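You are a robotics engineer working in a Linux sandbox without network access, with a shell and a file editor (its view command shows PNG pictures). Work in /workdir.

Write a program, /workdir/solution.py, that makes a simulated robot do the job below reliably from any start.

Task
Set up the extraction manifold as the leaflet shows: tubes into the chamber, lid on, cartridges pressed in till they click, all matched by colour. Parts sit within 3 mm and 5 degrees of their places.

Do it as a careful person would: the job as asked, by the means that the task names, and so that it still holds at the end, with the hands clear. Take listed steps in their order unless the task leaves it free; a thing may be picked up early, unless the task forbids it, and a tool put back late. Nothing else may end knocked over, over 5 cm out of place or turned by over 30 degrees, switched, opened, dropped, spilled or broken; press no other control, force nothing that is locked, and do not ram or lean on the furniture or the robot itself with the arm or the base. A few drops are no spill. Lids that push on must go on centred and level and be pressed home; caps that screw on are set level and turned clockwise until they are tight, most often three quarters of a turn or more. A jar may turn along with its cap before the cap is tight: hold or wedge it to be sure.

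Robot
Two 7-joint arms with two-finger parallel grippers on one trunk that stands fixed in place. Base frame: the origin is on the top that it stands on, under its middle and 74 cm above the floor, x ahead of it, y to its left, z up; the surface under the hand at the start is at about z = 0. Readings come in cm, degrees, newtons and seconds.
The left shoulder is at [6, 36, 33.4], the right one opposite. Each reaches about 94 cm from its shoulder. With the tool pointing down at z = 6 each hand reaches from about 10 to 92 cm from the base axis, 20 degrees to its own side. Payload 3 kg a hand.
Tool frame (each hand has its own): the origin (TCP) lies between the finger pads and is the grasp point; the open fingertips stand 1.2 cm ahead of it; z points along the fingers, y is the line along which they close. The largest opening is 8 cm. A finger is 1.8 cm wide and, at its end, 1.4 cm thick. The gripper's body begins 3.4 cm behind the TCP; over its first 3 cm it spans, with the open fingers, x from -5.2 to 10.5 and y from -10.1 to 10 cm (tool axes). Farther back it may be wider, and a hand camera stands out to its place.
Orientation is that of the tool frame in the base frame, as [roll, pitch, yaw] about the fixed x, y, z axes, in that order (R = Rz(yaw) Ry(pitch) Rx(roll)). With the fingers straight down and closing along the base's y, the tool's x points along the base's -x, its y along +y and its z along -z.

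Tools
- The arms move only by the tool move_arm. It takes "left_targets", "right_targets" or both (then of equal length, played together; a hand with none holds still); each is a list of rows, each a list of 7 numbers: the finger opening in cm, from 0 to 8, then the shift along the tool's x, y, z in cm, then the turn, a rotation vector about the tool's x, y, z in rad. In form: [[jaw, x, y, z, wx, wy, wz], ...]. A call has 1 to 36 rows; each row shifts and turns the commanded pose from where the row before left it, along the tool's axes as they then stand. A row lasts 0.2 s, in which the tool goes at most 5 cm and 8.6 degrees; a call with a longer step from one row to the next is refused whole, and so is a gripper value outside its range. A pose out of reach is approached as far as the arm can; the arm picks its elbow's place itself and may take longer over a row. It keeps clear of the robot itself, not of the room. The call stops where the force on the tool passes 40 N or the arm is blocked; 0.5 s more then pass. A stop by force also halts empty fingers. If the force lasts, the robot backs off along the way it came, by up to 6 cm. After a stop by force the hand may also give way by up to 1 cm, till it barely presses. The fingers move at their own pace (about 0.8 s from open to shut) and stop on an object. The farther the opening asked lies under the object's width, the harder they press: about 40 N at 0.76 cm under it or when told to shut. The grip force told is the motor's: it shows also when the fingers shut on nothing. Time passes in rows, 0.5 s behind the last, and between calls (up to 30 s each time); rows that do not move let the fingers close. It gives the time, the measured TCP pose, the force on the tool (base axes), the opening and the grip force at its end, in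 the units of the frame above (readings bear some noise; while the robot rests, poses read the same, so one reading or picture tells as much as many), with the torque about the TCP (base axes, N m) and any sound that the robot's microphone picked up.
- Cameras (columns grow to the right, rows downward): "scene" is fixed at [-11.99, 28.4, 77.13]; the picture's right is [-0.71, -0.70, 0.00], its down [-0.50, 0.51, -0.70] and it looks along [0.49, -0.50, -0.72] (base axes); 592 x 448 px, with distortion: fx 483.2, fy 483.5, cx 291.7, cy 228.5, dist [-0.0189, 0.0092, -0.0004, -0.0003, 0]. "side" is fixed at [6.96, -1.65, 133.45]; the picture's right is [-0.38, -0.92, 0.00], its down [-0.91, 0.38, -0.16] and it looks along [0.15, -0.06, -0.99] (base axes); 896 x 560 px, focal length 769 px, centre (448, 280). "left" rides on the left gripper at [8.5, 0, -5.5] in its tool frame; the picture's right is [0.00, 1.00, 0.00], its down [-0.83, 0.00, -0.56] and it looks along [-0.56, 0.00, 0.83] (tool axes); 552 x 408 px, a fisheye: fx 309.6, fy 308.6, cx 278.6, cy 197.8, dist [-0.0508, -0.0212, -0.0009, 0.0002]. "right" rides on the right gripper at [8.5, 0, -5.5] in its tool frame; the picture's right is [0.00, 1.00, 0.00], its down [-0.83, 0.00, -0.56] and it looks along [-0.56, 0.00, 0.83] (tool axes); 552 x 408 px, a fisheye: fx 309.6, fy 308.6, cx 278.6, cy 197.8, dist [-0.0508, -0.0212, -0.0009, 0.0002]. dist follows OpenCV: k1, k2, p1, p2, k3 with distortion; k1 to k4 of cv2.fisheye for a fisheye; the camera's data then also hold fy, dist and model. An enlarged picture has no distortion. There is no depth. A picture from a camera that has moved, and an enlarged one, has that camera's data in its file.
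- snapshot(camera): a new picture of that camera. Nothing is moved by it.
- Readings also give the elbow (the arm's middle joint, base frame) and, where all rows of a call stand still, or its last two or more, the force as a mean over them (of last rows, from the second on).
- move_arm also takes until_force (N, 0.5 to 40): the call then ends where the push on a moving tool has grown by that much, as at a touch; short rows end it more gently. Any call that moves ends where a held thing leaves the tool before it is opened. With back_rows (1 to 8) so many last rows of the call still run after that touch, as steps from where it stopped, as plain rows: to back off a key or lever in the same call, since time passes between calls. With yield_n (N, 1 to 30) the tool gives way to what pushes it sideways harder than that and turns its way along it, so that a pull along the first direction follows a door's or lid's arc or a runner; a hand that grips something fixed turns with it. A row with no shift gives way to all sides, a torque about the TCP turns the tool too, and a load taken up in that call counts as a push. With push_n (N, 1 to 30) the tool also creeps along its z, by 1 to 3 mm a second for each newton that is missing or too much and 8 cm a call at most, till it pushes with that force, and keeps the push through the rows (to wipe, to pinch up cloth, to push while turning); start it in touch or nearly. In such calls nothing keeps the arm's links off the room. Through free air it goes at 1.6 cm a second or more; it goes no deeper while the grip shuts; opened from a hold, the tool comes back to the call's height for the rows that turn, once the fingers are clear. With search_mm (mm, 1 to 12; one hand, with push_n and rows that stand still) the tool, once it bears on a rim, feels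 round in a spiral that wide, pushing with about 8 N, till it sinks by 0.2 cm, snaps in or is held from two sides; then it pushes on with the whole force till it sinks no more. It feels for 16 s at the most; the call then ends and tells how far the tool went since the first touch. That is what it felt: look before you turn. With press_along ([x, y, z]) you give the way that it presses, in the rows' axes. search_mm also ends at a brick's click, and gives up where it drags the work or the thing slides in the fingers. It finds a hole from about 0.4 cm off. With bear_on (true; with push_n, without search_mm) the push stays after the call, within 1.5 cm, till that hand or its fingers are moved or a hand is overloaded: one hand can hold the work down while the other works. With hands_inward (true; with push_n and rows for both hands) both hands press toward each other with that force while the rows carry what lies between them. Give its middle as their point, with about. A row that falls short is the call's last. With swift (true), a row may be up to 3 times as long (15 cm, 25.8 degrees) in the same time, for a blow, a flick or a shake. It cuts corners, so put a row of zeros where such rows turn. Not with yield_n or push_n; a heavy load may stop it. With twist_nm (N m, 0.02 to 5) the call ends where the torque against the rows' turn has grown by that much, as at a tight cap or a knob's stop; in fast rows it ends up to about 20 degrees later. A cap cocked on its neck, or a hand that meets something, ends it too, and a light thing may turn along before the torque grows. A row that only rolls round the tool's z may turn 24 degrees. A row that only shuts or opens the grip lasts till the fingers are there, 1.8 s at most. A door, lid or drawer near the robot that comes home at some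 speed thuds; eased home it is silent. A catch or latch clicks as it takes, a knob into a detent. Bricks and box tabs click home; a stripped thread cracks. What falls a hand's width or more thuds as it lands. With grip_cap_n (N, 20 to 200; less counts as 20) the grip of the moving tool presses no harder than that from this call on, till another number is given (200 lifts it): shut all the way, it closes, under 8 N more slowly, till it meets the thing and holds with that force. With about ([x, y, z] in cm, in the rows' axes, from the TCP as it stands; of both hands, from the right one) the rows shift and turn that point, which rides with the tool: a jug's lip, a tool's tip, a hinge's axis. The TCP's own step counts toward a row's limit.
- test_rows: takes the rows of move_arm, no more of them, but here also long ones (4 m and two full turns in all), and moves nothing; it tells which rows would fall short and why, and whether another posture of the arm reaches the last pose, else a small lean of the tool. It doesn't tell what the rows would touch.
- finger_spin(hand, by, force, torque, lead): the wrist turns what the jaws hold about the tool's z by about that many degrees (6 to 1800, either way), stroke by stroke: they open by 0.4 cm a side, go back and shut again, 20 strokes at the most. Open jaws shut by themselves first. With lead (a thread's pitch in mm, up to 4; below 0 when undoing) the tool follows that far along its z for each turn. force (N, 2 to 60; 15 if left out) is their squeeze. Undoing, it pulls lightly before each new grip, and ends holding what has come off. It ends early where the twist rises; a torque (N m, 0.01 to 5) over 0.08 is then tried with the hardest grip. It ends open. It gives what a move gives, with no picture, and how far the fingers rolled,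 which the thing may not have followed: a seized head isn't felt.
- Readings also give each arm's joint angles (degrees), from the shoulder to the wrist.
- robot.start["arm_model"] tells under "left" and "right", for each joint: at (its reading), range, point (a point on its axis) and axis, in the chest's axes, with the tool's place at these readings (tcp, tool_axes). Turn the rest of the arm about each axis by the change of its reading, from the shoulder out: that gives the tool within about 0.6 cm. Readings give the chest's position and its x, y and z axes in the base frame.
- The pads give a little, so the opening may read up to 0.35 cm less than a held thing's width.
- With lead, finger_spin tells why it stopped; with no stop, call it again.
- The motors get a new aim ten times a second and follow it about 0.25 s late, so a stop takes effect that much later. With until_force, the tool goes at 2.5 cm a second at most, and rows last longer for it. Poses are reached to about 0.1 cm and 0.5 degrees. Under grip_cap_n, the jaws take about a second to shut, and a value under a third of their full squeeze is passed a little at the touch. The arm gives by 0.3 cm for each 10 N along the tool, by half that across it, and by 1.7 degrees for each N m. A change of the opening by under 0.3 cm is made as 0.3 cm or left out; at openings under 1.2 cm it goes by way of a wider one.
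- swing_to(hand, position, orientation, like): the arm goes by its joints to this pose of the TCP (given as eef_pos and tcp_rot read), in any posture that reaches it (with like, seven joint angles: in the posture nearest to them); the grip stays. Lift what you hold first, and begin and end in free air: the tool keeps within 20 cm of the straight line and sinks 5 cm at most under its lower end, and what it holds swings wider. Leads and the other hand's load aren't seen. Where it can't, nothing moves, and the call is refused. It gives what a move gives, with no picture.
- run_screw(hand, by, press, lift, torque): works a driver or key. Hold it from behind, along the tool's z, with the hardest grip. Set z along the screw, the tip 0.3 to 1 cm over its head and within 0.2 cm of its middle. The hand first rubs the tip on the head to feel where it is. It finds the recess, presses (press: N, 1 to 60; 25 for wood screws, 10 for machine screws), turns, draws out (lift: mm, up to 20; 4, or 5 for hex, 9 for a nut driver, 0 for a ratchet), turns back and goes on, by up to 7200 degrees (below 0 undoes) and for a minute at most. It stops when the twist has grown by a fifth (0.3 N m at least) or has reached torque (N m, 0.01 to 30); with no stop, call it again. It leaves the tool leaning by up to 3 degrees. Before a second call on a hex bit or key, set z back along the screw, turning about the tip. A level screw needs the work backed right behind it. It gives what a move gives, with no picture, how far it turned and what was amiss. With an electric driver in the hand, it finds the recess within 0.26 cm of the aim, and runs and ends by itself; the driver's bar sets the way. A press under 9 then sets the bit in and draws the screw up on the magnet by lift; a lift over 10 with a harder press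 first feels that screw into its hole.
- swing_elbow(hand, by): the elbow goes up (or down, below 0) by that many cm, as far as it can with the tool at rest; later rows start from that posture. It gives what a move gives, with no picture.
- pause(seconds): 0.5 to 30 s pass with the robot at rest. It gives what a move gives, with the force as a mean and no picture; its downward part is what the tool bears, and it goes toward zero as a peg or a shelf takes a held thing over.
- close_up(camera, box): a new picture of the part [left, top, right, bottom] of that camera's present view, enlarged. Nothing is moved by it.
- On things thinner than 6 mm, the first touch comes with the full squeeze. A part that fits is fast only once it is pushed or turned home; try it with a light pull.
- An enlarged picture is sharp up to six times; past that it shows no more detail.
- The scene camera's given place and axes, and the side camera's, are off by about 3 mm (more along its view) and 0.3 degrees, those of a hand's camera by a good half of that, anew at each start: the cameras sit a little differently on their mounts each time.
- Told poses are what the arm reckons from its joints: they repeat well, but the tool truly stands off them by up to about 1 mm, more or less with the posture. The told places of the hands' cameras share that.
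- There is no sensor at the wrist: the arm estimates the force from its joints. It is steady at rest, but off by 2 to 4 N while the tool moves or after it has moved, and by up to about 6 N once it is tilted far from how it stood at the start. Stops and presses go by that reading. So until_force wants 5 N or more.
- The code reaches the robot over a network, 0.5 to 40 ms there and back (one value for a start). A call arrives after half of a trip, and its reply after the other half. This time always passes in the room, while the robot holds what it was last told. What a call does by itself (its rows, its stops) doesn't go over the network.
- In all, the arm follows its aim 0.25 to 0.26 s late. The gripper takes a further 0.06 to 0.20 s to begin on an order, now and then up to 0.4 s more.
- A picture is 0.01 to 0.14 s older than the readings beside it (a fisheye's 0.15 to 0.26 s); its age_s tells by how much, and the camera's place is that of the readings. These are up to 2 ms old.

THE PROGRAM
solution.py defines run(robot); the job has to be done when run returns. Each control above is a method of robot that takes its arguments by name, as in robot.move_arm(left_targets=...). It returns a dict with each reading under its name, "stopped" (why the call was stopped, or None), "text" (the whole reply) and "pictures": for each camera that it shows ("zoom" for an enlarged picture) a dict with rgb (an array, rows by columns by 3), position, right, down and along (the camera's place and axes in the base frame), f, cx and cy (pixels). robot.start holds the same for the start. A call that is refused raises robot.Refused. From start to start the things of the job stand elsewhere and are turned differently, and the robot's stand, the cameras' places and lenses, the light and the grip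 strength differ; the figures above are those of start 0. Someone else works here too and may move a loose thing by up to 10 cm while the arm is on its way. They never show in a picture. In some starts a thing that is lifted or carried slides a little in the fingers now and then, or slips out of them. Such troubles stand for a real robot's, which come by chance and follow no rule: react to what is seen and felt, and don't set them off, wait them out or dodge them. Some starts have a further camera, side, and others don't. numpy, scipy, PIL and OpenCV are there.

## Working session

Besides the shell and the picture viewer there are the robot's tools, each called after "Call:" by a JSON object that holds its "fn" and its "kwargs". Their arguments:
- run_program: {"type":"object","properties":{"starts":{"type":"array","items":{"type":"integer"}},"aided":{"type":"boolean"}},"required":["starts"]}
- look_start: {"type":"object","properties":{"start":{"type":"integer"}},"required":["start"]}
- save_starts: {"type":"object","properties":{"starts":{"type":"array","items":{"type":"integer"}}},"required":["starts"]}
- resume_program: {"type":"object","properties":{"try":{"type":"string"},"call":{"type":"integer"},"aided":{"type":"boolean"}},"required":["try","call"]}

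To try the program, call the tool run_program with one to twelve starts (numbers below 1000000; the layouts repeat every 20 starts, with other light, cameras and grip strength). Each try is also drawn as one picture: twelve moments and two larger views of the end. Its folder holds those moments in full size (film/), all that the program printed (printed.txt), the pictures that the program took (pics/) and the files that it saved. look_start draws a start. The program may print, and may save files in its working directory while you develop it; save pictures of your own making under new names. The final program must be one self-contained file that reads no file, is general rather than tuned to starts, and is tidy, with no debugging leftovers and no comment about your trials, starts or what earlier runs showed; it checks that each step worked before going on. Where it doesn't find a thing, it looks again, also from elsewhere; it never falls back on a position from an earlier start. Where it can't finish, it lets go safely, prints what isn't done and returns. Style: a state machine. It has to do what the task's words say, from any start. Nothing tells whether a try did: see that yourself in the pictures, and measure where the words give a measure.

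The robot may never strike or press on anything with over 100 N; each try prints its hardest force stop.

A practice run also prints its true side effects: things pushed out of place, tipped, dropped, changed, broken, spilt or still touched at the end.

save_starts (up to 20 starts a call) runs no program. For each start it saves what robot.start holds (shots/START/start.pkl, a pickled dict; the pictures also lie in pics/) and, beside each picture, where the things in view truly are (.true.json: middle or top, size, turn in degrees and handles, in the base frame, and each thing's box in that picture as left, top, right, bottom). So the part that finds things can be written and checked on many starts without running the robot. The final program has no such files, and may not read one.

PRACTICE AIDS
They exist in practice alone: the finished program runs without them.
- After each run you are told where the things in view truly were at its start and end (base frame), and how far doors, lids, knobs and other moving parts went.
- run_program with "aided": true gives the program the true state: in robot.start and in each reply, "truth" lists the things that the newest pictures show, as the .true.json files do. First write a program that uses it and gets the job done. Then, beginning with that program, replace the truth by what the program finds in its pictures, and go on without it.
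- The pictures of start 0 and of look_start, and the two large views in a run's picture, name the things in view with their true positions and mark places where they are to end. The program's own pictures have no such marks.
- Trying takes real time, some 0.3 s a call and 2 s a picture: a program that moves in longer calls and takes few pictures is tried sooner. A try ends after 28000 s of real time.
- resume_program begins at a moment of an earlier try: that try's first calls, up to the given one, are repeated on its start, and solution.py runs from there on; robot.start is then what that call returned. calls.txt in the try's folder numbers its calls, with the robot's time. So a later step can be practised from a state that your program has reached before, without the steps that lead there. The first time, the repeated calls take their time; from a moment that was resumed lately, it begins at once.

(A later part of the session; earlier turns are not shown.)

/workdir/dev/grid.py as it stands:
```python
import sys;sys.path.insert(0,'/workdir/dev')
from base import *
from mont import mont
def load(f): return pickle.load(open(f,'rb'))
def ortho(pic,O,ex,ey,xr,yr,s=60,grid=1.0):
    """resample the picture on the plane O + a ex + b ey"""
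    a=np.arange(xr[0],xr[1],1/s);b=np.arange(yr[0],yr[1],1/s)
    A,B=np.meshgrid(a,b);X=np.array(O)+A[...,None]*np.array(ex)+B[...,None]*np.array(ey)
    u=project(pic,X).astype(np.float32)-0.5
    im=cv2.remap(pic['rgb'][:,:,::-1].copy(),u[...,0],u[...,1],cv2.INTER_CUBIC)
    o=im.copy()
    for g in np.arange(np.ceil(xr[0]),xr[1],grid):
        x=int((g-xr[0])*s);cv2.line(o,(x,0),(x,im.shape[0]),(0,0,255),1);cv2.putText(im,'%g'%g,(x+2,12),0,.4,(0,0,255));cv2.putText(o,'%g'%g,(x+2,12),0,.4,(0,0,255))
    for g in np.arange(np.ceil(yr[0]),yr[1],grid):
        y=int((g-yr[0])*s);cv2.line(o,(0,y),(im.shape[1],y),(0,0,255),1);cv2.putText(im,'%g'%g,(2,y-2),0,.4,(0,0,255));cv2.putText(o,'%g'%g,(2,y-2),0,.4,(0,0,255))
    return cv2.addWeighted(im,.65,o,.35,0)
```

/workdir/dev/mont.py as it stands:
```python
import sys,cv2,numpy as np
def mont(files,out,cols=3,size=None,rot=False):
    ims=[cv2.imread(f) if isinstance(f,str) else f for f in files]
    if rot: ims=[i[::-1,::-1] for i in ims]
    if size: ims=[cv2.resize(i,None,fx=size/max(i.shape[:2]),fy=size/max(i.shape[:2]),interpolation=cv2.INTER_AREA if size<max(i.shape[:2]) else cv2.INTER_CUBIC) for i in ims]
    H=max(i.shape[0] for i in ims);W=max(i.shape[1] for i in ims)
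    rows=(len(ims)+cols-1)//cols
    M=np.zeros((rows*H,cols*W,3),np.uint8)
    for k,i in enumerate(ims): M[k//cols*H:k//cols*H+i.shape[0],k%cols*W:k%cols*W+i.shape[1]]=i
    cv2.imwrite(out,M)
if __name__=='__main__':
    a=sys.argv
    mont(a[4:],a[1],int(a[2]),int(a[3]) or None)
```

```bash
cd /workdir; cat runs/008_start1/log.txt | sed "s/'stops so far[^']*'//; s/stopped in row//; s/the force on the tool changed.*/TOUCH/" | grep -v -E "^  (hover|down|lift1|up|over|pre) |truth hover" | cut -c1-330; cat > /tmp/t.py <<'E'
import sys;sys.path.insert(0,'dev')
from grid import *
D='runs/008_start1/'
ims=[load(D+n+'.pkl')['pic']['rgb'][::-1,::-1,::-1] for n in ['lidhover','lidover','lidon','cartpre1','cartin1','final']]
mont(ims,'/tmp/a.png',3)
E
python3 /tmp/t.py
```

```text
lid yaws -177.0 -30.0
  shut [27.85, -18.91, 4.78] F [0.3, 0.1, 0.3] w 5.38 30.7 t 23.9 []
  lift [27.9, -18.93, 18.07] F [0.5, -1.4, -2.3] w 5.38 30.2 t 25.8 []
   truth lift ([27.9, -18.9, 15.9], 0, -87.0)
   truth over ([27.7, 7.6, 16.8], 0, 60.0)
  ins [27.88, 7.59, 13.02] F [0.7, -1.2, -1.7] w 5.38 30.0 t 33.4 [" 8 (left hand): TOUCH
   truth ins ([27.8, 7.6, 10.8], 0, 60.0)
  push [27.89, 7.58, 12.97] F [-3.7, 3.8, 17.2] w 5.38 29.5 t 35.5 []
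   truth push ([27.8, 7.6, 10.8], 0, 60.0)
  open [27.9, 7.58, 12.84] F [0.4, -0.9, -0.5] w 6.37 0.2 t 36.9 [, ' 1 (left hand): the force on the tool passed its limit at 40 N (the readings are from after the stop); the commanded pose is now the mea']
   truth up ([27.8, 7.6, 10.8], 0, 60.0)
   truth ch ([28.7, 9.1, 4.8], 0, 60.0)
  shut [34.37, -11.89, 6.97] F [0.3, 0.1, -1.0] w 1.55 29.7 t 44.9 []
  lift [34.37, -11.96, 27.88] F [-0.2, -0.3, 0.4] w 1.55 30.2 t 48.8 []
   truth lift ([34.3, -11.9, 25.6], 0, -87.0)
   truth over ([30.7, 12.9, 25.7], 0, -120.0)
  ins [30.89, 12.77, 18.27] F [0.0, -0.2, -0.2] w 1.55 29.8 t 54.0 [, " 7 (left hand): TOUCH
   truth ins ([30.9, 12.9, 16.0], 2, -121.0)
  push [30.89, 12.78, 18.27] F [-0.6, 1.1, 3.1] w 1.55 29.6 t 54.7 []
  push [30.91, 12.77, 18.24] F [-2.0, 1.7, 7.3] w 1.55 30.0 t 55.4 []
  push [30.93, 12.76, 18.18] F [-2.2, 1.7, 9.0] w 1.55 29.8 t 56.1 []
  push [30.94, 12.77, 18.13] F [-2.6, 0.5, 11.5] w 1.55 29.9 t 56.8 []
  push [30.95, 12.77, 18.05] F [-3.3, 0.7, 13.2] w 1.55 30.3 t 57.5 []
  push [30.97, 12.77, 18.03] F [-3.4, 1.5, 15.4] w 1.55 29.8 t 58.3 []
  push [30.94, 12.73, 17.73] F [-3.1, 0.2, 13.1] w 1.55 30.1 t 59.0 ['heard: snap', ]
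  push [30.93, 12.71, 17.67] F [-1.0, 1.4, 14.4] w 1.55 29.5 t 59.7 []
  push [30.97, 12.73, 17.68] F [-0.5, 3.1, 18.1] w 1.55 30.2 t 60.4 []
  push [30.97, 12.72, 17.67] F [-2.1, 3.7, 24.4] w 1.55 29.9 t 61.1 []
   truth push ([31.0, 12.8, 15.4], 2, -121.0)
  open [30.91, 12.83, 16.87] F [0.1, -0.5, 0.5] w 3.56 0.0 t 62.8 []
   truth up ([31.0, 12.8, 15.4], 2, -121.0)
  shut [34.55, -16.06, 6.92] F [0.3, 0.6, 0.1] w 1.55 30.2 t 70.4 []
  lift [34.59, -15.99, 28.02] F [-1.0, -0.1, -0.5] w 1.55 29.9 t 74.2 []
   truth lift ([34.5, -16.2, 25.7], 0, -87.0)
   truth over ([28.8, 9.1, 25.7], 0, -120.0)
  ins [28.86, 9.29, 18.53] F [0.6, -1.0, 0.5] w 1.55 29.5 t 80.0 [, " 6 (left hand): TOUCH
   truth ins ([28.7, 9.1, 16.3], 1, -120.0)
  search [29.04, 9.36, 17.59] F [-0.6, 1.0, 2.2] w 1.55 29.9 t 84.6 ['the left tool went since the first touch: [0.19, 0.09, -0.94]', 'heard: snap', , ' 2 (left hand): it sank and bears again, or is held from two sides; the commanded pose is now the measured one']
{'stopped': ' 2 (left hand): it sank and bears again, or is held from two sides; the commanded pose is now the measured one', 'clock': 84.6, "left joints allow a turn about the tool's z of": [180.0, -230.0], 'the left tool went since the first touch': [0.19, 0.09, -0.94], 'heard': 'snap', : '1, the hardest at 40 N', 'stopped in 
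   truth push ([28.9, 9.3, 15.4], 1, -121.0)
  open [29.03, 9.38, 17.57] F [0.7, -0.3, -0.7] w 3.56 0.0 t 86.6 []
   truth up ([28.9, 9.3, 15.4], 1, -121.0)
  shut [34.78, -20.71, 7.1] F [0.3, 0.3, 2.6] w 1.55 29.9 t 94.2 []
  lift [34.8, -20.66, 28.03] F [-0.5, -0.2, -0.5] w 1.55 30.2 t 98.0 []
   truth lift ([34.7, -20.6, 25.6], 0, -87.0)
   truth over ([26.7, 5.9, 25.4], 1, -119.0)
  ins [26.87, 5.86, 18.69] F [-0.4, -0.8, 0.2] w 1.55 30.5 t 103.2 [, " 5 (left hand): TOUCH
   truth ins ([26.9, 6.0, 16.3], 3, -123.0)
  pushn [26.97, 5.64, 18.53] F [-4.4, -1.1, 24.6] w 1.55 29.9 t 106.7 []
es: [-13.3, -30.3, -26.9, 135.2, -13.8, 72.9, 11.9]
right_elbow: [-4.19, -37.4, 64.39]
left joints allow a turn about the tool's z of: [150.0, -230.0]
chest position: [-0.0, -0.0, 33.4]
chest axes: [[1.0, 0.0, 0.0002], [0.0, 1.0, 0.0001], [-0.0002, -0.0001, 1.0]]
stops so far: 1, the hardest at 40 N
   truth push ([27.0, 5.9, 16.2], 4, -123.0)
  open [26.86, 5.91, 17.45] F [-0.3, 0.3, 0.5] w 3.56 0.2 t 108.4 []
   truth up ([28.9, 9.3, 15.4], 1, -121.0)
  shut [35.14, -25.09, 7.03] F [0.0, 0.4, -0.9] w 1.55 29.9 t 116.3 []
  lift [35.1, -25.12, 27.9] F [-0.3, 0.4, -1.7] w 1.55 30.3 t 119.9 []
   truth lift ([35.0, -25.0, 25.6], 0, -87.0)
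   truth over ([24.9, 2.5, 25.8], 0, -119.0)
  ins [24.83, 2.45, 18.47] F [1.6, -0.6, 0.7] w 1.55 30.4 t 125.3 [, " 6 (left hand): TOUCH
   truth ins ([24.9, 2.5, 16.2], 2, -118.0)
  search [24.48, 2.6, 17.86] F [3.8, -8.7, 7.5] w 1.46 30.1 t 142.4 ['the left tool went since the first touch: [-0.29, 0.2, -0.42]', ]
{'stopped': None, 'clock': 142.4, "left joints allow a turn about the tool's z of": [150.0, -220.0], 'the left tool went since the first touch': [-0.29, 0.2, -0.42], : '1, the hardest at 40 N', 'pictures': {}}
   truth push ([24.6, 2.7, 15.8], 3, -97.0)
  open [24.25, 3.06, 17.42] F [0.1, 0.1, 0.4] w 3.65 0.0 t 144.6 []
   truth up ([24.7, 2.7, 15.8], 6, -97.0)
```

View /tmp/a.png

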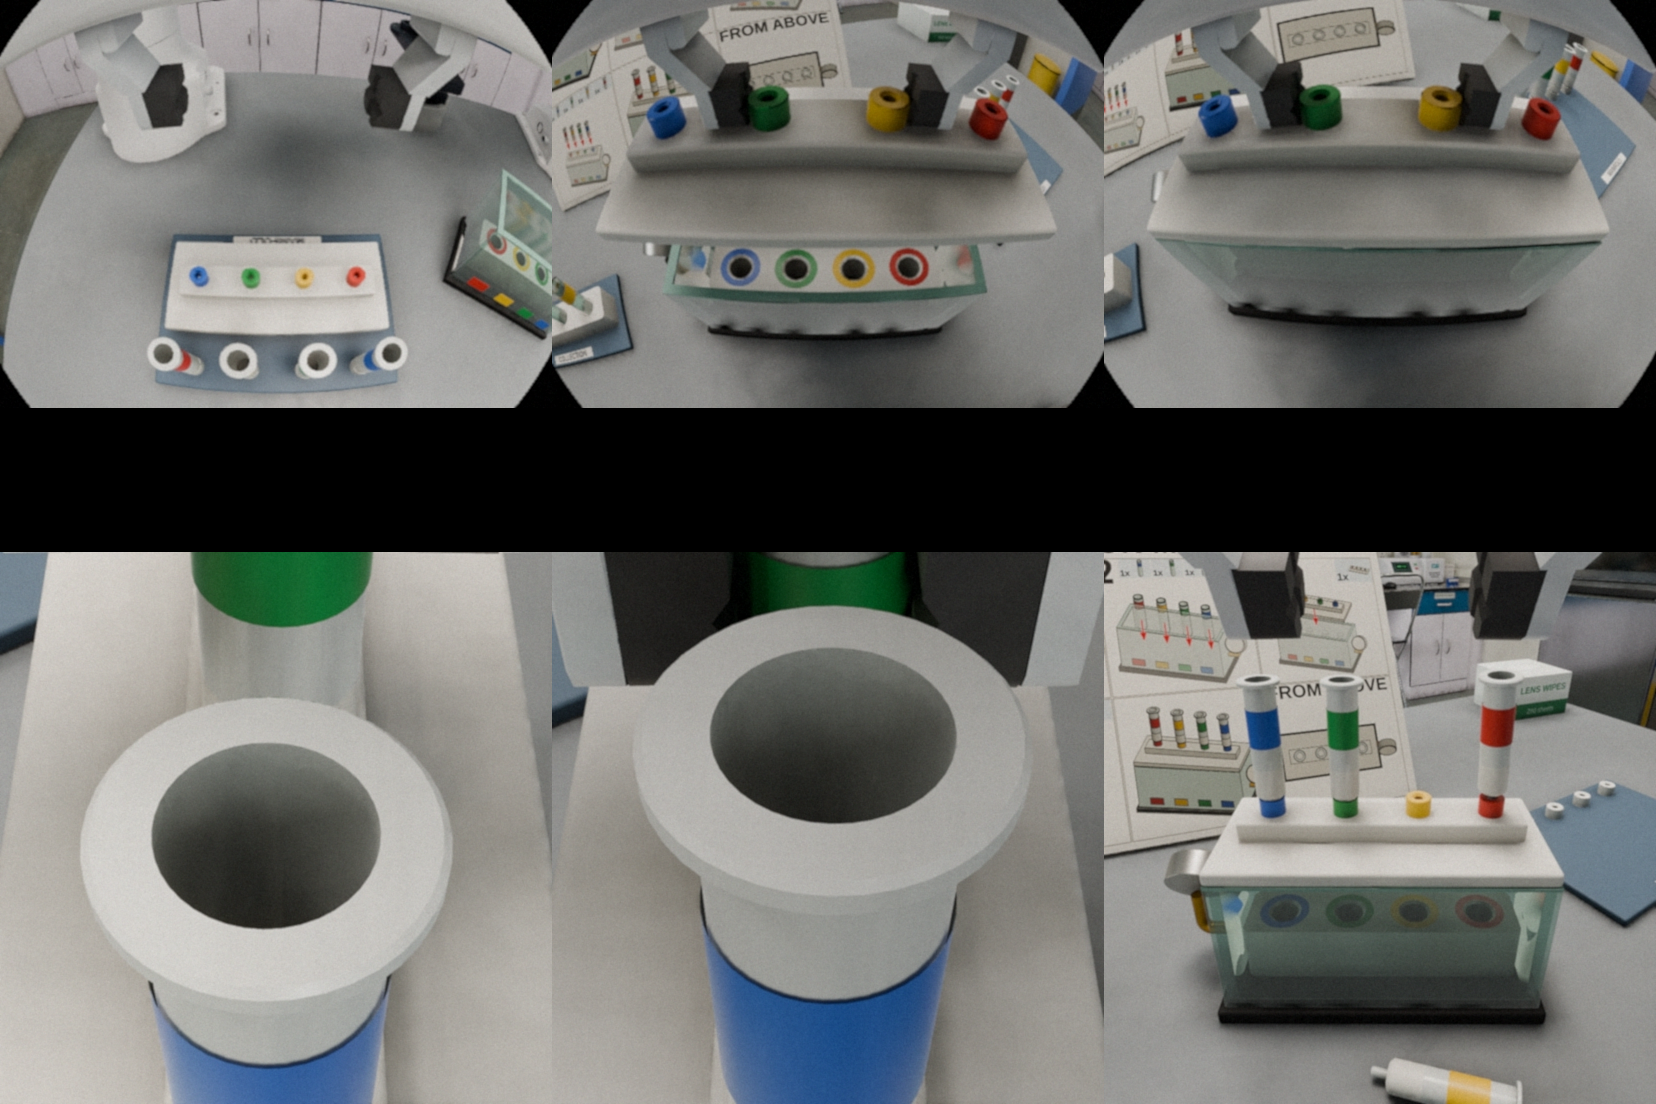

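```bash
mkdir -p /workdir/src; cd /workdir; cat > src/a_geometry.py <<'E'
"""Sets up the extraction manifold: tubes into the chamber, lid on, cartridges clicked in.

Everything is found with the two hand cameras, by fitting the outlines of the parts to the
pictures. Lengths are in cm, angles in degrees, poses are 4 x 4 matrices.
"""
import itertools

import cv2
import numpy as np
from scipy.ndimage import gaussian_filter1d, map_coordinates
from scipy.spatial.transform import Rotation

# --------------------------------------------------------------------------- geometry

UP = np.array([0.0, 0.0, 1.0])


def turn(axis, angle):
    """Rotation about one axis; an array of angles gives an array of poses."""
    a = np.radians(np.asarray(angle, float))
    i, j, k = {'x': (0, 1, 2), 'y': (1, 2, 0), 'z': (2, 0, 1)}[axis]
    pose = np.zeros(a.shape + (4, 4))
    pose[..., i, i] = pose[..., 3, 3] = 1
    pose[..., j, j] = pose[..., k, k] = np.cos(a)
    pose[..., k, j] = np.sin(a)
    pose[..., j, k] = -np.sin(a)
    return pose


def shift(x, y, z):
    pose = np.eye(4)
    pose[:3, 3] = x, y, z
    return pose


def inv(pose):
    return np.linalg.inv(pose)


def apply(pose, points):
    return np.asarray(points, float) @ pose[:3, :3].T + pose[:3, 3]


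def unit(v):
    return v / (np.linalg.norm(v, axis=-1, keepdims=True) + 1e-12)


def twist(step):
    """The pose made of a shift and a rotation vector."""
    pose = shift(*step[:3])
    pose[:3, :3] = Rotation.from_rotvec(step[3:]).as_matrix()
    return pose


def step_between(a, b):
    """Shift and rotation vector that lead from a to b, in the axes of a."""
    d = inv(a) @ b
    return np.r_[d[:3, 3], Rotation.from_matrix(d[:3, :3]).as_rotvec()]


def gap(a, b):
    """Distance and angle between two poses."""
    step = step_between(a, b)
    return np.linalg.norm(step[:3]), np.degrees(np.linalg.norm(step[3:]))


def blend(a, b, t):
    return a @ twist(step_between(a, b) * t)


def flat(x, y, z, yaw):
    return shift(x, y, z) @ turn('z', yaw)


def yaw_of(pose):
    return np.degrees(np.arctan2(pose[1, 0], pose[0, 0]))


def pointing_down(point, yaw=0.0, lean=0.0):
    """A tool pose; at yaw 0 its camera is toward -x, and a lean lowers the camera's side."""
    return flat(*point, yaw) @ turn('y', 180 - lean)


def along(point, direction):
    """A pose at the point whose z is the direction and whose y is level."""
    z = unit(np.asarray(direction, float))
    y = unit(np.cross(UP, z)) if abs(z[2]) < 0.9999 else np.array([0.0, 1.0, 0.0])
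    x = unit(np.cross(y, z))
    pose = shift(*point)
    pose[:3, :3] = np.stack([x, np.cross(z, x), z], 1)
    return pose


def angle_between(a, b):
    return np.degrees(np.arccos(np.clip(unit(a) @ unit(b), -1, 1)))

E
cat > src/b_arm.py <<'E'

# --------------------------------------------------------------------------- the arms

UPPER_ARM = np.array([8.25, 0.0, 31.6])
FOREARM = np.array([-8.25, 0.0, 38.4])
WRIST_TO_TOOL = np.array([-8.8, 0.0, 20.7])
RESTING = np.array([-25.0, -30.0, 0.0, 105.0, 0.0, 95.0, 0.0])


class Kinematics:
    """Forward and inverse kinematics of one arm."""

    def __init__(self, start, hand):
        model = start['arm_model'][hand]
        self.side = 1 if hand == 'left' else -1
        self.signs = np.where(np.arange(7) % 2, 1, -self.side)
        self.shoulder = np.add(start['chest position'], model['point'][0])
        self.low, self.high = np.array(model['range']).T

    def chain(self, joints):
        """The tool's pose, the elbow and the wrist."""
        q = np.asarray(joints) * self.signs
        upper = turn('z', q[..., 0]) @ turn('y', q[..., 1]) @ turn('z', q[..., 2])
        fore = upper @ turn('y', q[..., 3])
        hand = fore @ turn('z', q[..., 4]) @ turn('y', q[..., 5])
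        elbow = self.shoulder + upper[..., :3, :3] @ UPPER_ARM
        wrist = elbow + fore[..., :3, :3] @ FOREARM
        pose = hand @ turn('z', q[..., 6])
        pose[..., :3, 3] = wrist + hand[..., :3, :3] @ WRIST_TO_TOOL
        return pose, elbow, wrist

    def postures(self, pose):
        """All sets of joint angles for a pose, sampled along the last joint."""
        q7 = np.arange(self.low[6], self.high[6], 1.0) * self.signs[6]
        hand = (pose @ turn('z', -q7))[:, :3, :3]
        reach = pose[:3, 3] - hand @ WRIST_TO_TOOL - self.shoulder
        a, b = np.linalg.norm(UPPER_ARM), np.linalg.norm(FOREARM)
        bend = ((reach ** 2).sum(1) - a * a - b * b) / (2 * a * b)
        straight = np.arctan2(*UPPER_ARM[::2]) - np.arctan2(*FOREARM[::2])
        q4 = np.degrees(straight + np.arccos(np.clip(bend, -1, 1)))
        in_fore = turn('y', -q4)[:, :3, :3] @ UPPER_ARM + FOREARM
        in_hand = np.einsum('nji,nj->ni', hand, reach)
        sine = -in_hand[:, 1] / in_fore[:, 0]
        ok = (np.abs(bend) < 1) & (np.abs(sine) < 1)
        hand, q4, q7, in_fore, in_hand = hand[ok], q4[ok], q7[ok], in_fore[ok], in_hand[ok]
        roll = np.degrees(np.arcsin(sine[ok]))
        found = []
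        for q5 in (roll, (360 - roll) % 360 - 180):
            q6 = np.degrees(np.arctan2(in_fore[:, 0] * np.cos(np.radians(q5)), in_fore[:, 2])
                            - np.arctan2(in_hand[:, 0], in_hand[:, 2]))
            q6 = (q6 + 107) % 360 - 107
            upper = hand @ (turn('y', -q6) @ turn('z', -q5) @ turn('y', -q4))[:, :3, :3]
            for s in (1, -1):
                q1 = np.degrees(np.arctan2(s * upper[:, 1, 2], s * upper[:, 0, 2]))
                q2 = s * np.degrees(np.arccos(np.clip(upper[:, 2, 2], -1, 1)))
                q3 = np.degrees(np.arctan2(s * upper[:, 2, 1], -s * upper[:, 2, 0]))
                found.append(np.stack([q1, q2, q3, q4, q5, q6, q7], 1) * self.signs)
        found = np.vstack(found)
        return found[((found > self.low) & (found < self.high)).all(1)]

    def strain(self, q):
        """How awkward a posture is: twisted, near a joint's end or nearly stretched out."""
        room = np.minimum(q - self.low, self.high - q)
        room[..., 3] = np.minimum(room[..., 3], (q[..., 3] - 30) / 1.5)
        tight = (np.maximum(0, 1 - room / 18) ** 2).sum(-1) + 50 * (room.min(-1) < 3)
        return (q[..., 2] / 45) ** 2 + (q[..., 4] / 110) ** 2 + 4 * tight

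    def solve(self, pose, near=None):
        """The easiest posture for a pose and its strain; None where there is no good one."""
        q = self.postures(pose)
        if not len(q):
            return None, np.inf
        strain = self.strain(q)
        cost = strain if near is None else strain + (((q - near) / 50) ** 2).sum(1)
        best = np.argmin(cost)
        return (q[best], strain[best]) if strain[best] < 6 else (None, np.inf)

E
cat > dev/collect.py <<'E'

import pickle
CAM=np.array([8.5,0,-5.5])
class B:
    def __init__(s,r):
        s.r=r;s.last=r.start;s.k={h:Kinematics(r.start,h) for h in('left','right')};s.jaw={'left':8,'right':8};s.log=open('log.txt','w')
    def p(s,*a): print(*a,file=s.log,flush=True)
    def pose(s,h):
        T=shift(*s.last[h+'_eef_pos']);T[:3,:3]=Rotation.from_euler('xyz',s.last[h+'_tcp_rot'],degrees=True).as_matrix();return T
    def follow(s,h,poses,step=4.5,jaw=None,**k):
        if jaw is not None:s.jaw[h]=jaw
        rows=[];a=s.pose(h)
        for b in poses:
            d,t=gap(a,b);n=int(max(1,np.ceil(d/step),np.ceil(t/8)));c=a
            for i in range(n):
                e=blend(a,b,(i+1)/n);rows.append([s.jaw[h]]+step_between(c,e).tolist());c=e
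            a=b
        for i in range(0,len(rows),36):
            s.last=s.r.move_arm(**{h+'_targets':rows[i:i+36]},**k)
            x=[l[:150] for l in s.last['text'].split('\n') if not l.startswith(('left_','right_','chest','clock')) and 'joints allow' not in l]
            if x:s.p(x)
            if s.last['stopped']:break
    def joint(s,h,T=None,q=None,tag=''):
        k=s.k[h];q0=np.array(s.last[h+'_joint angles'])
        if q is None:q=k.solve(T)[0]
        if q is None:s.p('no ik',h,tag,T[:3,3]);return False
        n=int(np.abs(q-q0).max()/6)+1
        P=list(k.chain(q0+(q-q0)*np.linspace(0,1,n+1)[1:,None])[0])
        s.follow(h,P);s.p(tag,h,np.round(q),s.last[h+'_joint angles'],np.round(gap(s.pose(h),P[-1]),2));return True
    def save(s,h,name,box=None,X=None,rad=None):
        if X is not None:
            c=inv(s.pose(h)@shift(*CAM)@turn('y',-34.2)@turn('z',90))@np.r_[X,1];r=np.hypot(*c[:2]);t=np.arctan2(r,c[2]);u=np.array([278.6,197.8])+309*t*(1-.05*t*t)*c[:2]/r
            e=309*rad/np.linalg.norm(c[:3]);box=[int(max(0,u[0]-e)),int(max(0,u[1]-e)),int(min(552,u[0]+e)),int(min(408,u[1]+e))]
        r=s.r.close_up(camera=h,box=box) if box else s.r.snapshot(camera=h)
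        pickle.dump(dict(pic=r['pictures']['zoom' if box else h],hand=h,tool=s.pose(h),other=s.pose('left' if h=='right' else 'right'),jaw=s.last[h+'_grip_width'],truth=r.get('truth')),open(name+'.pkl','wb'))
    def settle(s): s.last=s.r.pause(seconds=.5)
E
cat > /tmp/run.py <<'E'
def run(robot):
    b=B(robot)
    lid=[t for t in robot.start['truth'] if t['name']=='manifold lid'][0]
    for h in('left','right'):
        T=b.pose(h);T[2,3]=42;b.follow(h,[T])
    b.joint('left',q=RESTING)
    for h,s in(('right',-1),('left',1)):
        for k,y in enumerate((34,10,-12)):
            b.joint(h,pointing_down((34,s*y,38),-90*s),tag='survey');b.settle()
            b.save(h,'s%s%d'%(h[0],k));b.save(h,'z%s%d'%(h[0],k),[130,0,426,290])
            if k==0: b.save(h,'f'+h[0],[100,240,456,370]);b.save(h,'fa'+h[0],[105,255,195,345]);b.save(h,'fb'+h[0],[362,255,452,345])
        if h=='right':b.joint(h,q=RESTING)
    L=np.array(lid['centre'])+[6,0,0]
    for k,(dx,dy,yaw,lean) in enumerate(((0,6,-90,0),(4,8,-135,0),(-4,6,-45,0))):
        if b.joint(h,pointing_down((L[0]+dx,L[1]+dy,21),yaw,lean),tag='close'): b.settle();b.save(h,'t%d'%k,X=L,rad=14)
E
cat src/a_geometry.py src/b_arm.py dev/collect.py /tmp/run.py > solution.py; python3 -c "
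import solution as s,pickle,numpy as np
np.set_printoptions(precision=1,suppress=True)
st=pickle.load(open('shots/0/start.pkl','rb'))
for h in ('left','right'):
    k=s.Kinematics(st,h);print(k.chain(s.RESTING)[0][:3,3],k.chain(s.RESTING)[1:],k.solve(s.pointing_down((34,34*k.side,38),-90*k.side)))
print(s.pointing_down((0,0,0),0,20))
import time;t=time.time();[k.solve(s.pointing_down((34,0,10),i)) for i in range(100)];print(time.time()-t)
"
```

```text
[40.9 52.3 63.9] (array([-1.8, 32.4, 64.9]), array([29.8, 47.1, 82.8])) (array([  3.9, -52.4,   0.2, 155.3,   0.1,  77.1, -86. ]), np.float64(1.2448419618182852e-05))
[ 40.9 -52.3  63.9] (array([ -1.8, -32.3,  64.9]), array([ 29.8, -47.1,  82.8])) (array([  4. , -52.4,   0.1, 155.3,   0. ,  77.1, -86. ]), np.float64(1.5718621353538274e-06))
[[-0.9  0.   0.3  0. ]
 [ 0.   1.   0.   0. ]
 [-0.3  0.  -0.9  0. ]
 [ 0.   0.   0.   1. ]]
0.040982723236083984
```

Call:
{"fn": "run_program", "kwargs": {"starts": [2,4,6,18], "aided": true}}

```text
start 2: the program ran to its end; ended at 45 s after 43 calls; force stops 0; side effects: none; picture: runs/009_start2/film.png
truly, at the start (base frame, cm): manifold chamber middle [29.7, 0.4, 4.8], turned -153.0 degrees; collection tube middle [32.7, 33.0, 4.6], turned -100.0 degrees; collection tube middle [31.9, 28.7, 4.6], turned -100.0 degrees; collection tube middle [31.2, 24.3, 4.6], turned -100.0 degrees; collection tube middle [30.4, 20.0, 4.6], turned -100.0 degrees; manifold lid middle [24.2, -29.4, 2.6], turned 81.0 degrees; extraction cartridge middle [31.9, -14.9, 1.4], turned -175.0 degrees; extraction cartridge middle [32.0, -23.3, 4.7], turned -91.0 degrees; extraction cartridge middle [32.0, -27.7, 4.7], turned -91.0 degrees; extraction cartridge middle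 [32.8, -33.7, 1.6], turned 103.0 degrees; manifold leaflet middle [55.4, 7.7, 13.3], turned -89.0 degrees; label tape roll middle [59.0, 49.0, 1.0], turned -90.0 degrees; lens wipe box middle [59.0, -51.0, 3.5], turned -97.0 degrees; collection tube holder middle [31.6, 26.5, 1.7], turned -100.0 degrees
truly, at the end (base frame, cm): manifold chamber middle [29.7, 0.4, 4.8], turned -153.0 degrees; collection tube middle [32.7, 33.0, 4.6], turned -100.0 degrees; collection tube middle [31.9, 28.7, 4.6], turned -100.0 degrees; collection tube middle [31.2, 24.3, 4.6], turned -100.0 degrees; collection tube middle [30.4, 20.0, 4.6], turned -100.0 degrees; manifold lid middle [24.2, -29.4, 2.6], turned 81.0 degrees; extraction cartridge middle [31.9, -14.9, 1.4], turned -175.0 degrees; extraction cartridge middle [32.0, -23.3, 4.7], turned -91.0 degrees; extraction cartridge middle [32.0, -27.7, 4.7], turned -91.0 degrees; extraction cartridge middle [32.8, -33.7, 1.6], turned 103.0 degrees; cartridge holder middle [26.8, -25.5, 1.0], turned -91.0 degrees; manifold leaflet middle [55.4, 7.7, 13.3], turned -89.0 degrees

start 4: the program ran to its end; ended at 45 s after 43 calls; force stops 0; side effects: none; picture: runs/009_start4/film.png
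truly, at the start (base frame, cm): manifold chamber middle [26.5, -7.4, 4.8], turned 135.0 degrees; collection tube middle [23.6, 28.3, 4.6], turned -83.0 degrees; collection tube middle [24.1, 24.0, 4.6], turned -83.0 degrees; collection tube middle [24.6, 19.6, 4.6], turned -83.0 degrees; collection tube middle [25.1, 15.2, 4.6], turned -83.0 degrees; manifold lid middle [23.0, -31.0, 2.6], turned -83.0 degrees; extraction cartridge middle [28.9, -23.5, 4.7], turned -82.0 degrees; extraction cartridge middle [29.4, -27.9, 4.7], turned -82.0 degrees; extraction cartridge middle [30.8, -34.7, 1.8], turned 97.0 degrees; extraction cartridge middle [31.7, -37.9, 1.6], turned -25.0 degrees; manifold leaflet middle [53.1, -10.0, 13.3], turned -82.0 degrees; cartridge holder middle [24.6, -30.8, 1.0], turned -82.0 degrees; label tape roll middle [59.0, 44.0, 1.0], turned -90.0 degrees; collection tube holder middle [24.3, 21.8, 1.7], turned -83.0 degrees; lens wipe box middle [59.0, -56.0, 3.5], turned -97.0 degrees
truly, at the end (base frame, cm): manifold chamber middle [26.5, -7.4, 4.8], turned 135.0 degrees; collection tube middle [23.6, 28.3, 4.6], turned -83.0 degrees; collection tube middle [24.1, 24.0, 4.6], turned -83.0 degrees; collection tube middle [24.6, 19.6, 4.6], turned -83.0 degrees; collection tube middle [25.1, 15.2, 4.6], turned -83.0 degrees; manifold lid middle [23.0, -31.0, 2.6], turned -83.0 degrees; extraction cartridge middle [28.9, -23.5, 4.7], turned -82.0 degrees; extraction cartridge middle [29.4, -27.9, 4.7], turned -82.0 degrees; extraction cartridge middle [30.8, -34.7, 1.8], turned 97.0 degrees; extraction cartridge middle [31.7, -37.9, 1.6], turned -25.0 degrees; cartridge holder middle [24.6, -30.8, 1.0], turned -82.0 degrees; manifold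 leaflet middle [53.1, -10.0, 13.3], turned -82.0 degrees

start 6: the program ran to its end; ended at 45 s after 43 calls; force stops 0; side effects: none; picture: runs/009_start6/film.png
truly, at the start (base frame, cm): manifold chamber middle [30.2, -1.0, 4.8], turned 124.0 degrees; collection tube middle [29.8, 32.2, 4.6], turned -77.0 degrees; collection tube middle [30.8, 27.9, 4.6], turned -77.0 degrees; collection tube middle [31.8, 23.6, 4.6], turned -77.0 degrees; collection tube middle [32.7, 19.3, 4.6], turned -77.0 degrees; manifold lid middle [24.1, -25.6, 2.6], turned -88.0 degrees; extraction cartridge middle [31.3, -18.9, 4.7], turned -90.0 degrees; extraction cartridge middle [33.7, -21.6, 1.4], turned -63.0 degrees; extraction cartridge middle [34.5, -28.5, 1.2], turned -25.0 degrees; extraction cartridge middle [32.2, -37.0, 1.2], turned -121.0 degrees; manifold leaflet middle [53.1, 5.7, 13.3], turned -87.0 degrees; lens wipe box middle [59.0, -51.0, 3.5], turned -97.0 degrees; collection tube holder middle [31.3, 25.7, 1.7], turned -77.0 degrees
truly, at the end (base frame, cm): manifold chamber middle [30.2, -1.0, 4.8], turned 124.0 degrees; collection tube middle [29.8, 32.2, 4.6], turned -77.0 degrees; collection tube middle [30.8, 27.9, 4.6], turned -77.0 degrees; collection tube middle [31.8, 23.6, 4.6], turned -77.0 degrees; collection tube middle [32.7, 19.3, 4.6], turned -77.0 degrees; manifold lid middle [24.1, -25.6, 2.6], turned -88.0 degrees; extraction cartridge middle [31.3, -18.9, 4.7], turned -90.0 degrees; extraction cartridge middle [33.7, -21.6, 1.4], turned -63.0 degrees; extraction cartridge middle [34.5, -28.5, 1.2], turned -25.0 degrees; extraction cartridge middle [32.2, -37.0, 1.2], turned -121.0 degrees; cartridge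 holder middle [26.1, -25.5, 1.0], turned -90.0 degrees; manifold leaflet middle [53.1, 5.7, 13.3], turned -87.0 degrees

start 18: the program ran to its end; ended at 46 s after 43 calls; force stops 0; side effects: none; picture: runs/009_start18/film.png
truly, at the start (base frame, cm): manifold chamber middle [26.1, 0.6, 4.8], turned 86.0 degrees; collection tube middle [28.0, 34.1, 4.6], turned -83.0 degrees; collection tube middle [28.6, 29.7, 4.6], turned -83.0 degrees; collection tube middle [29.1, 25.4, 4.6], turned -83.0 degrees; collection tube middle [29.7, 21.0, 4.6], turned -83.0 degrees; manifold lid middle [25.1, -26.3, 2.6], turned -84.0 degrees; extraction cartridge middle [32.2, -16.6, 1.6], turned 54.0 degrees; extraction cartridge middle [33.0, -20.4, 1.5], turned 108.0 degrees; extraction cartridge middle [32.1, -27.8, 4.7], turned -84.0 degrees; extraction cartridge middle [33.5, -37.8, 0.9], turned -65.0 degrees; manifold leaflet middle [52.4, -4.0, 13.3], turned -91.0 degrees; label tape roll middle [59.0, 49.0, 1.0], turned -90.0 degrees; collection tube holder middle [28.8, 27.6, 1.7], turned -83.0 degrees
truly, at the end (base frame, cm): manifold chamber middle [26.1, 0.6, 4.8], turned 86.0 degrees; collection tube middle [28.0, 34.1, 4.6], turned -83.0 degrees; collection tube middle [28.6, 29.7, 4.6], turned -83.0 degrees; collection tube middle [29.1, 25.4, 4.6], turned -83.0 degrees; collection tube middle [29.7, 21.0, 4.6], turned -83.0 degrees; manifold lid middle [25.1, -26.3, 2.6], turned -84.0 degrees; extraction cartridge middle [32.2, -16.6, 1.6], turned 54.0 degrees; extraction cartridge middle [33.0, -20.4, 1.5], turned 108.0 degrees; extraction cartridge middle [32.1, -27.8, 4.7], turned -84.0 degrees; extraction cartridge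 middle [33.5, -37.8, 0.9], turned -65.0 degrees; cartridge holder middle [26.7, -26.1, 1.0], turned -84.0 degrees; manifold leaflet middle [52.4, -4.0, 13.3], turned -91.0 degrees
```

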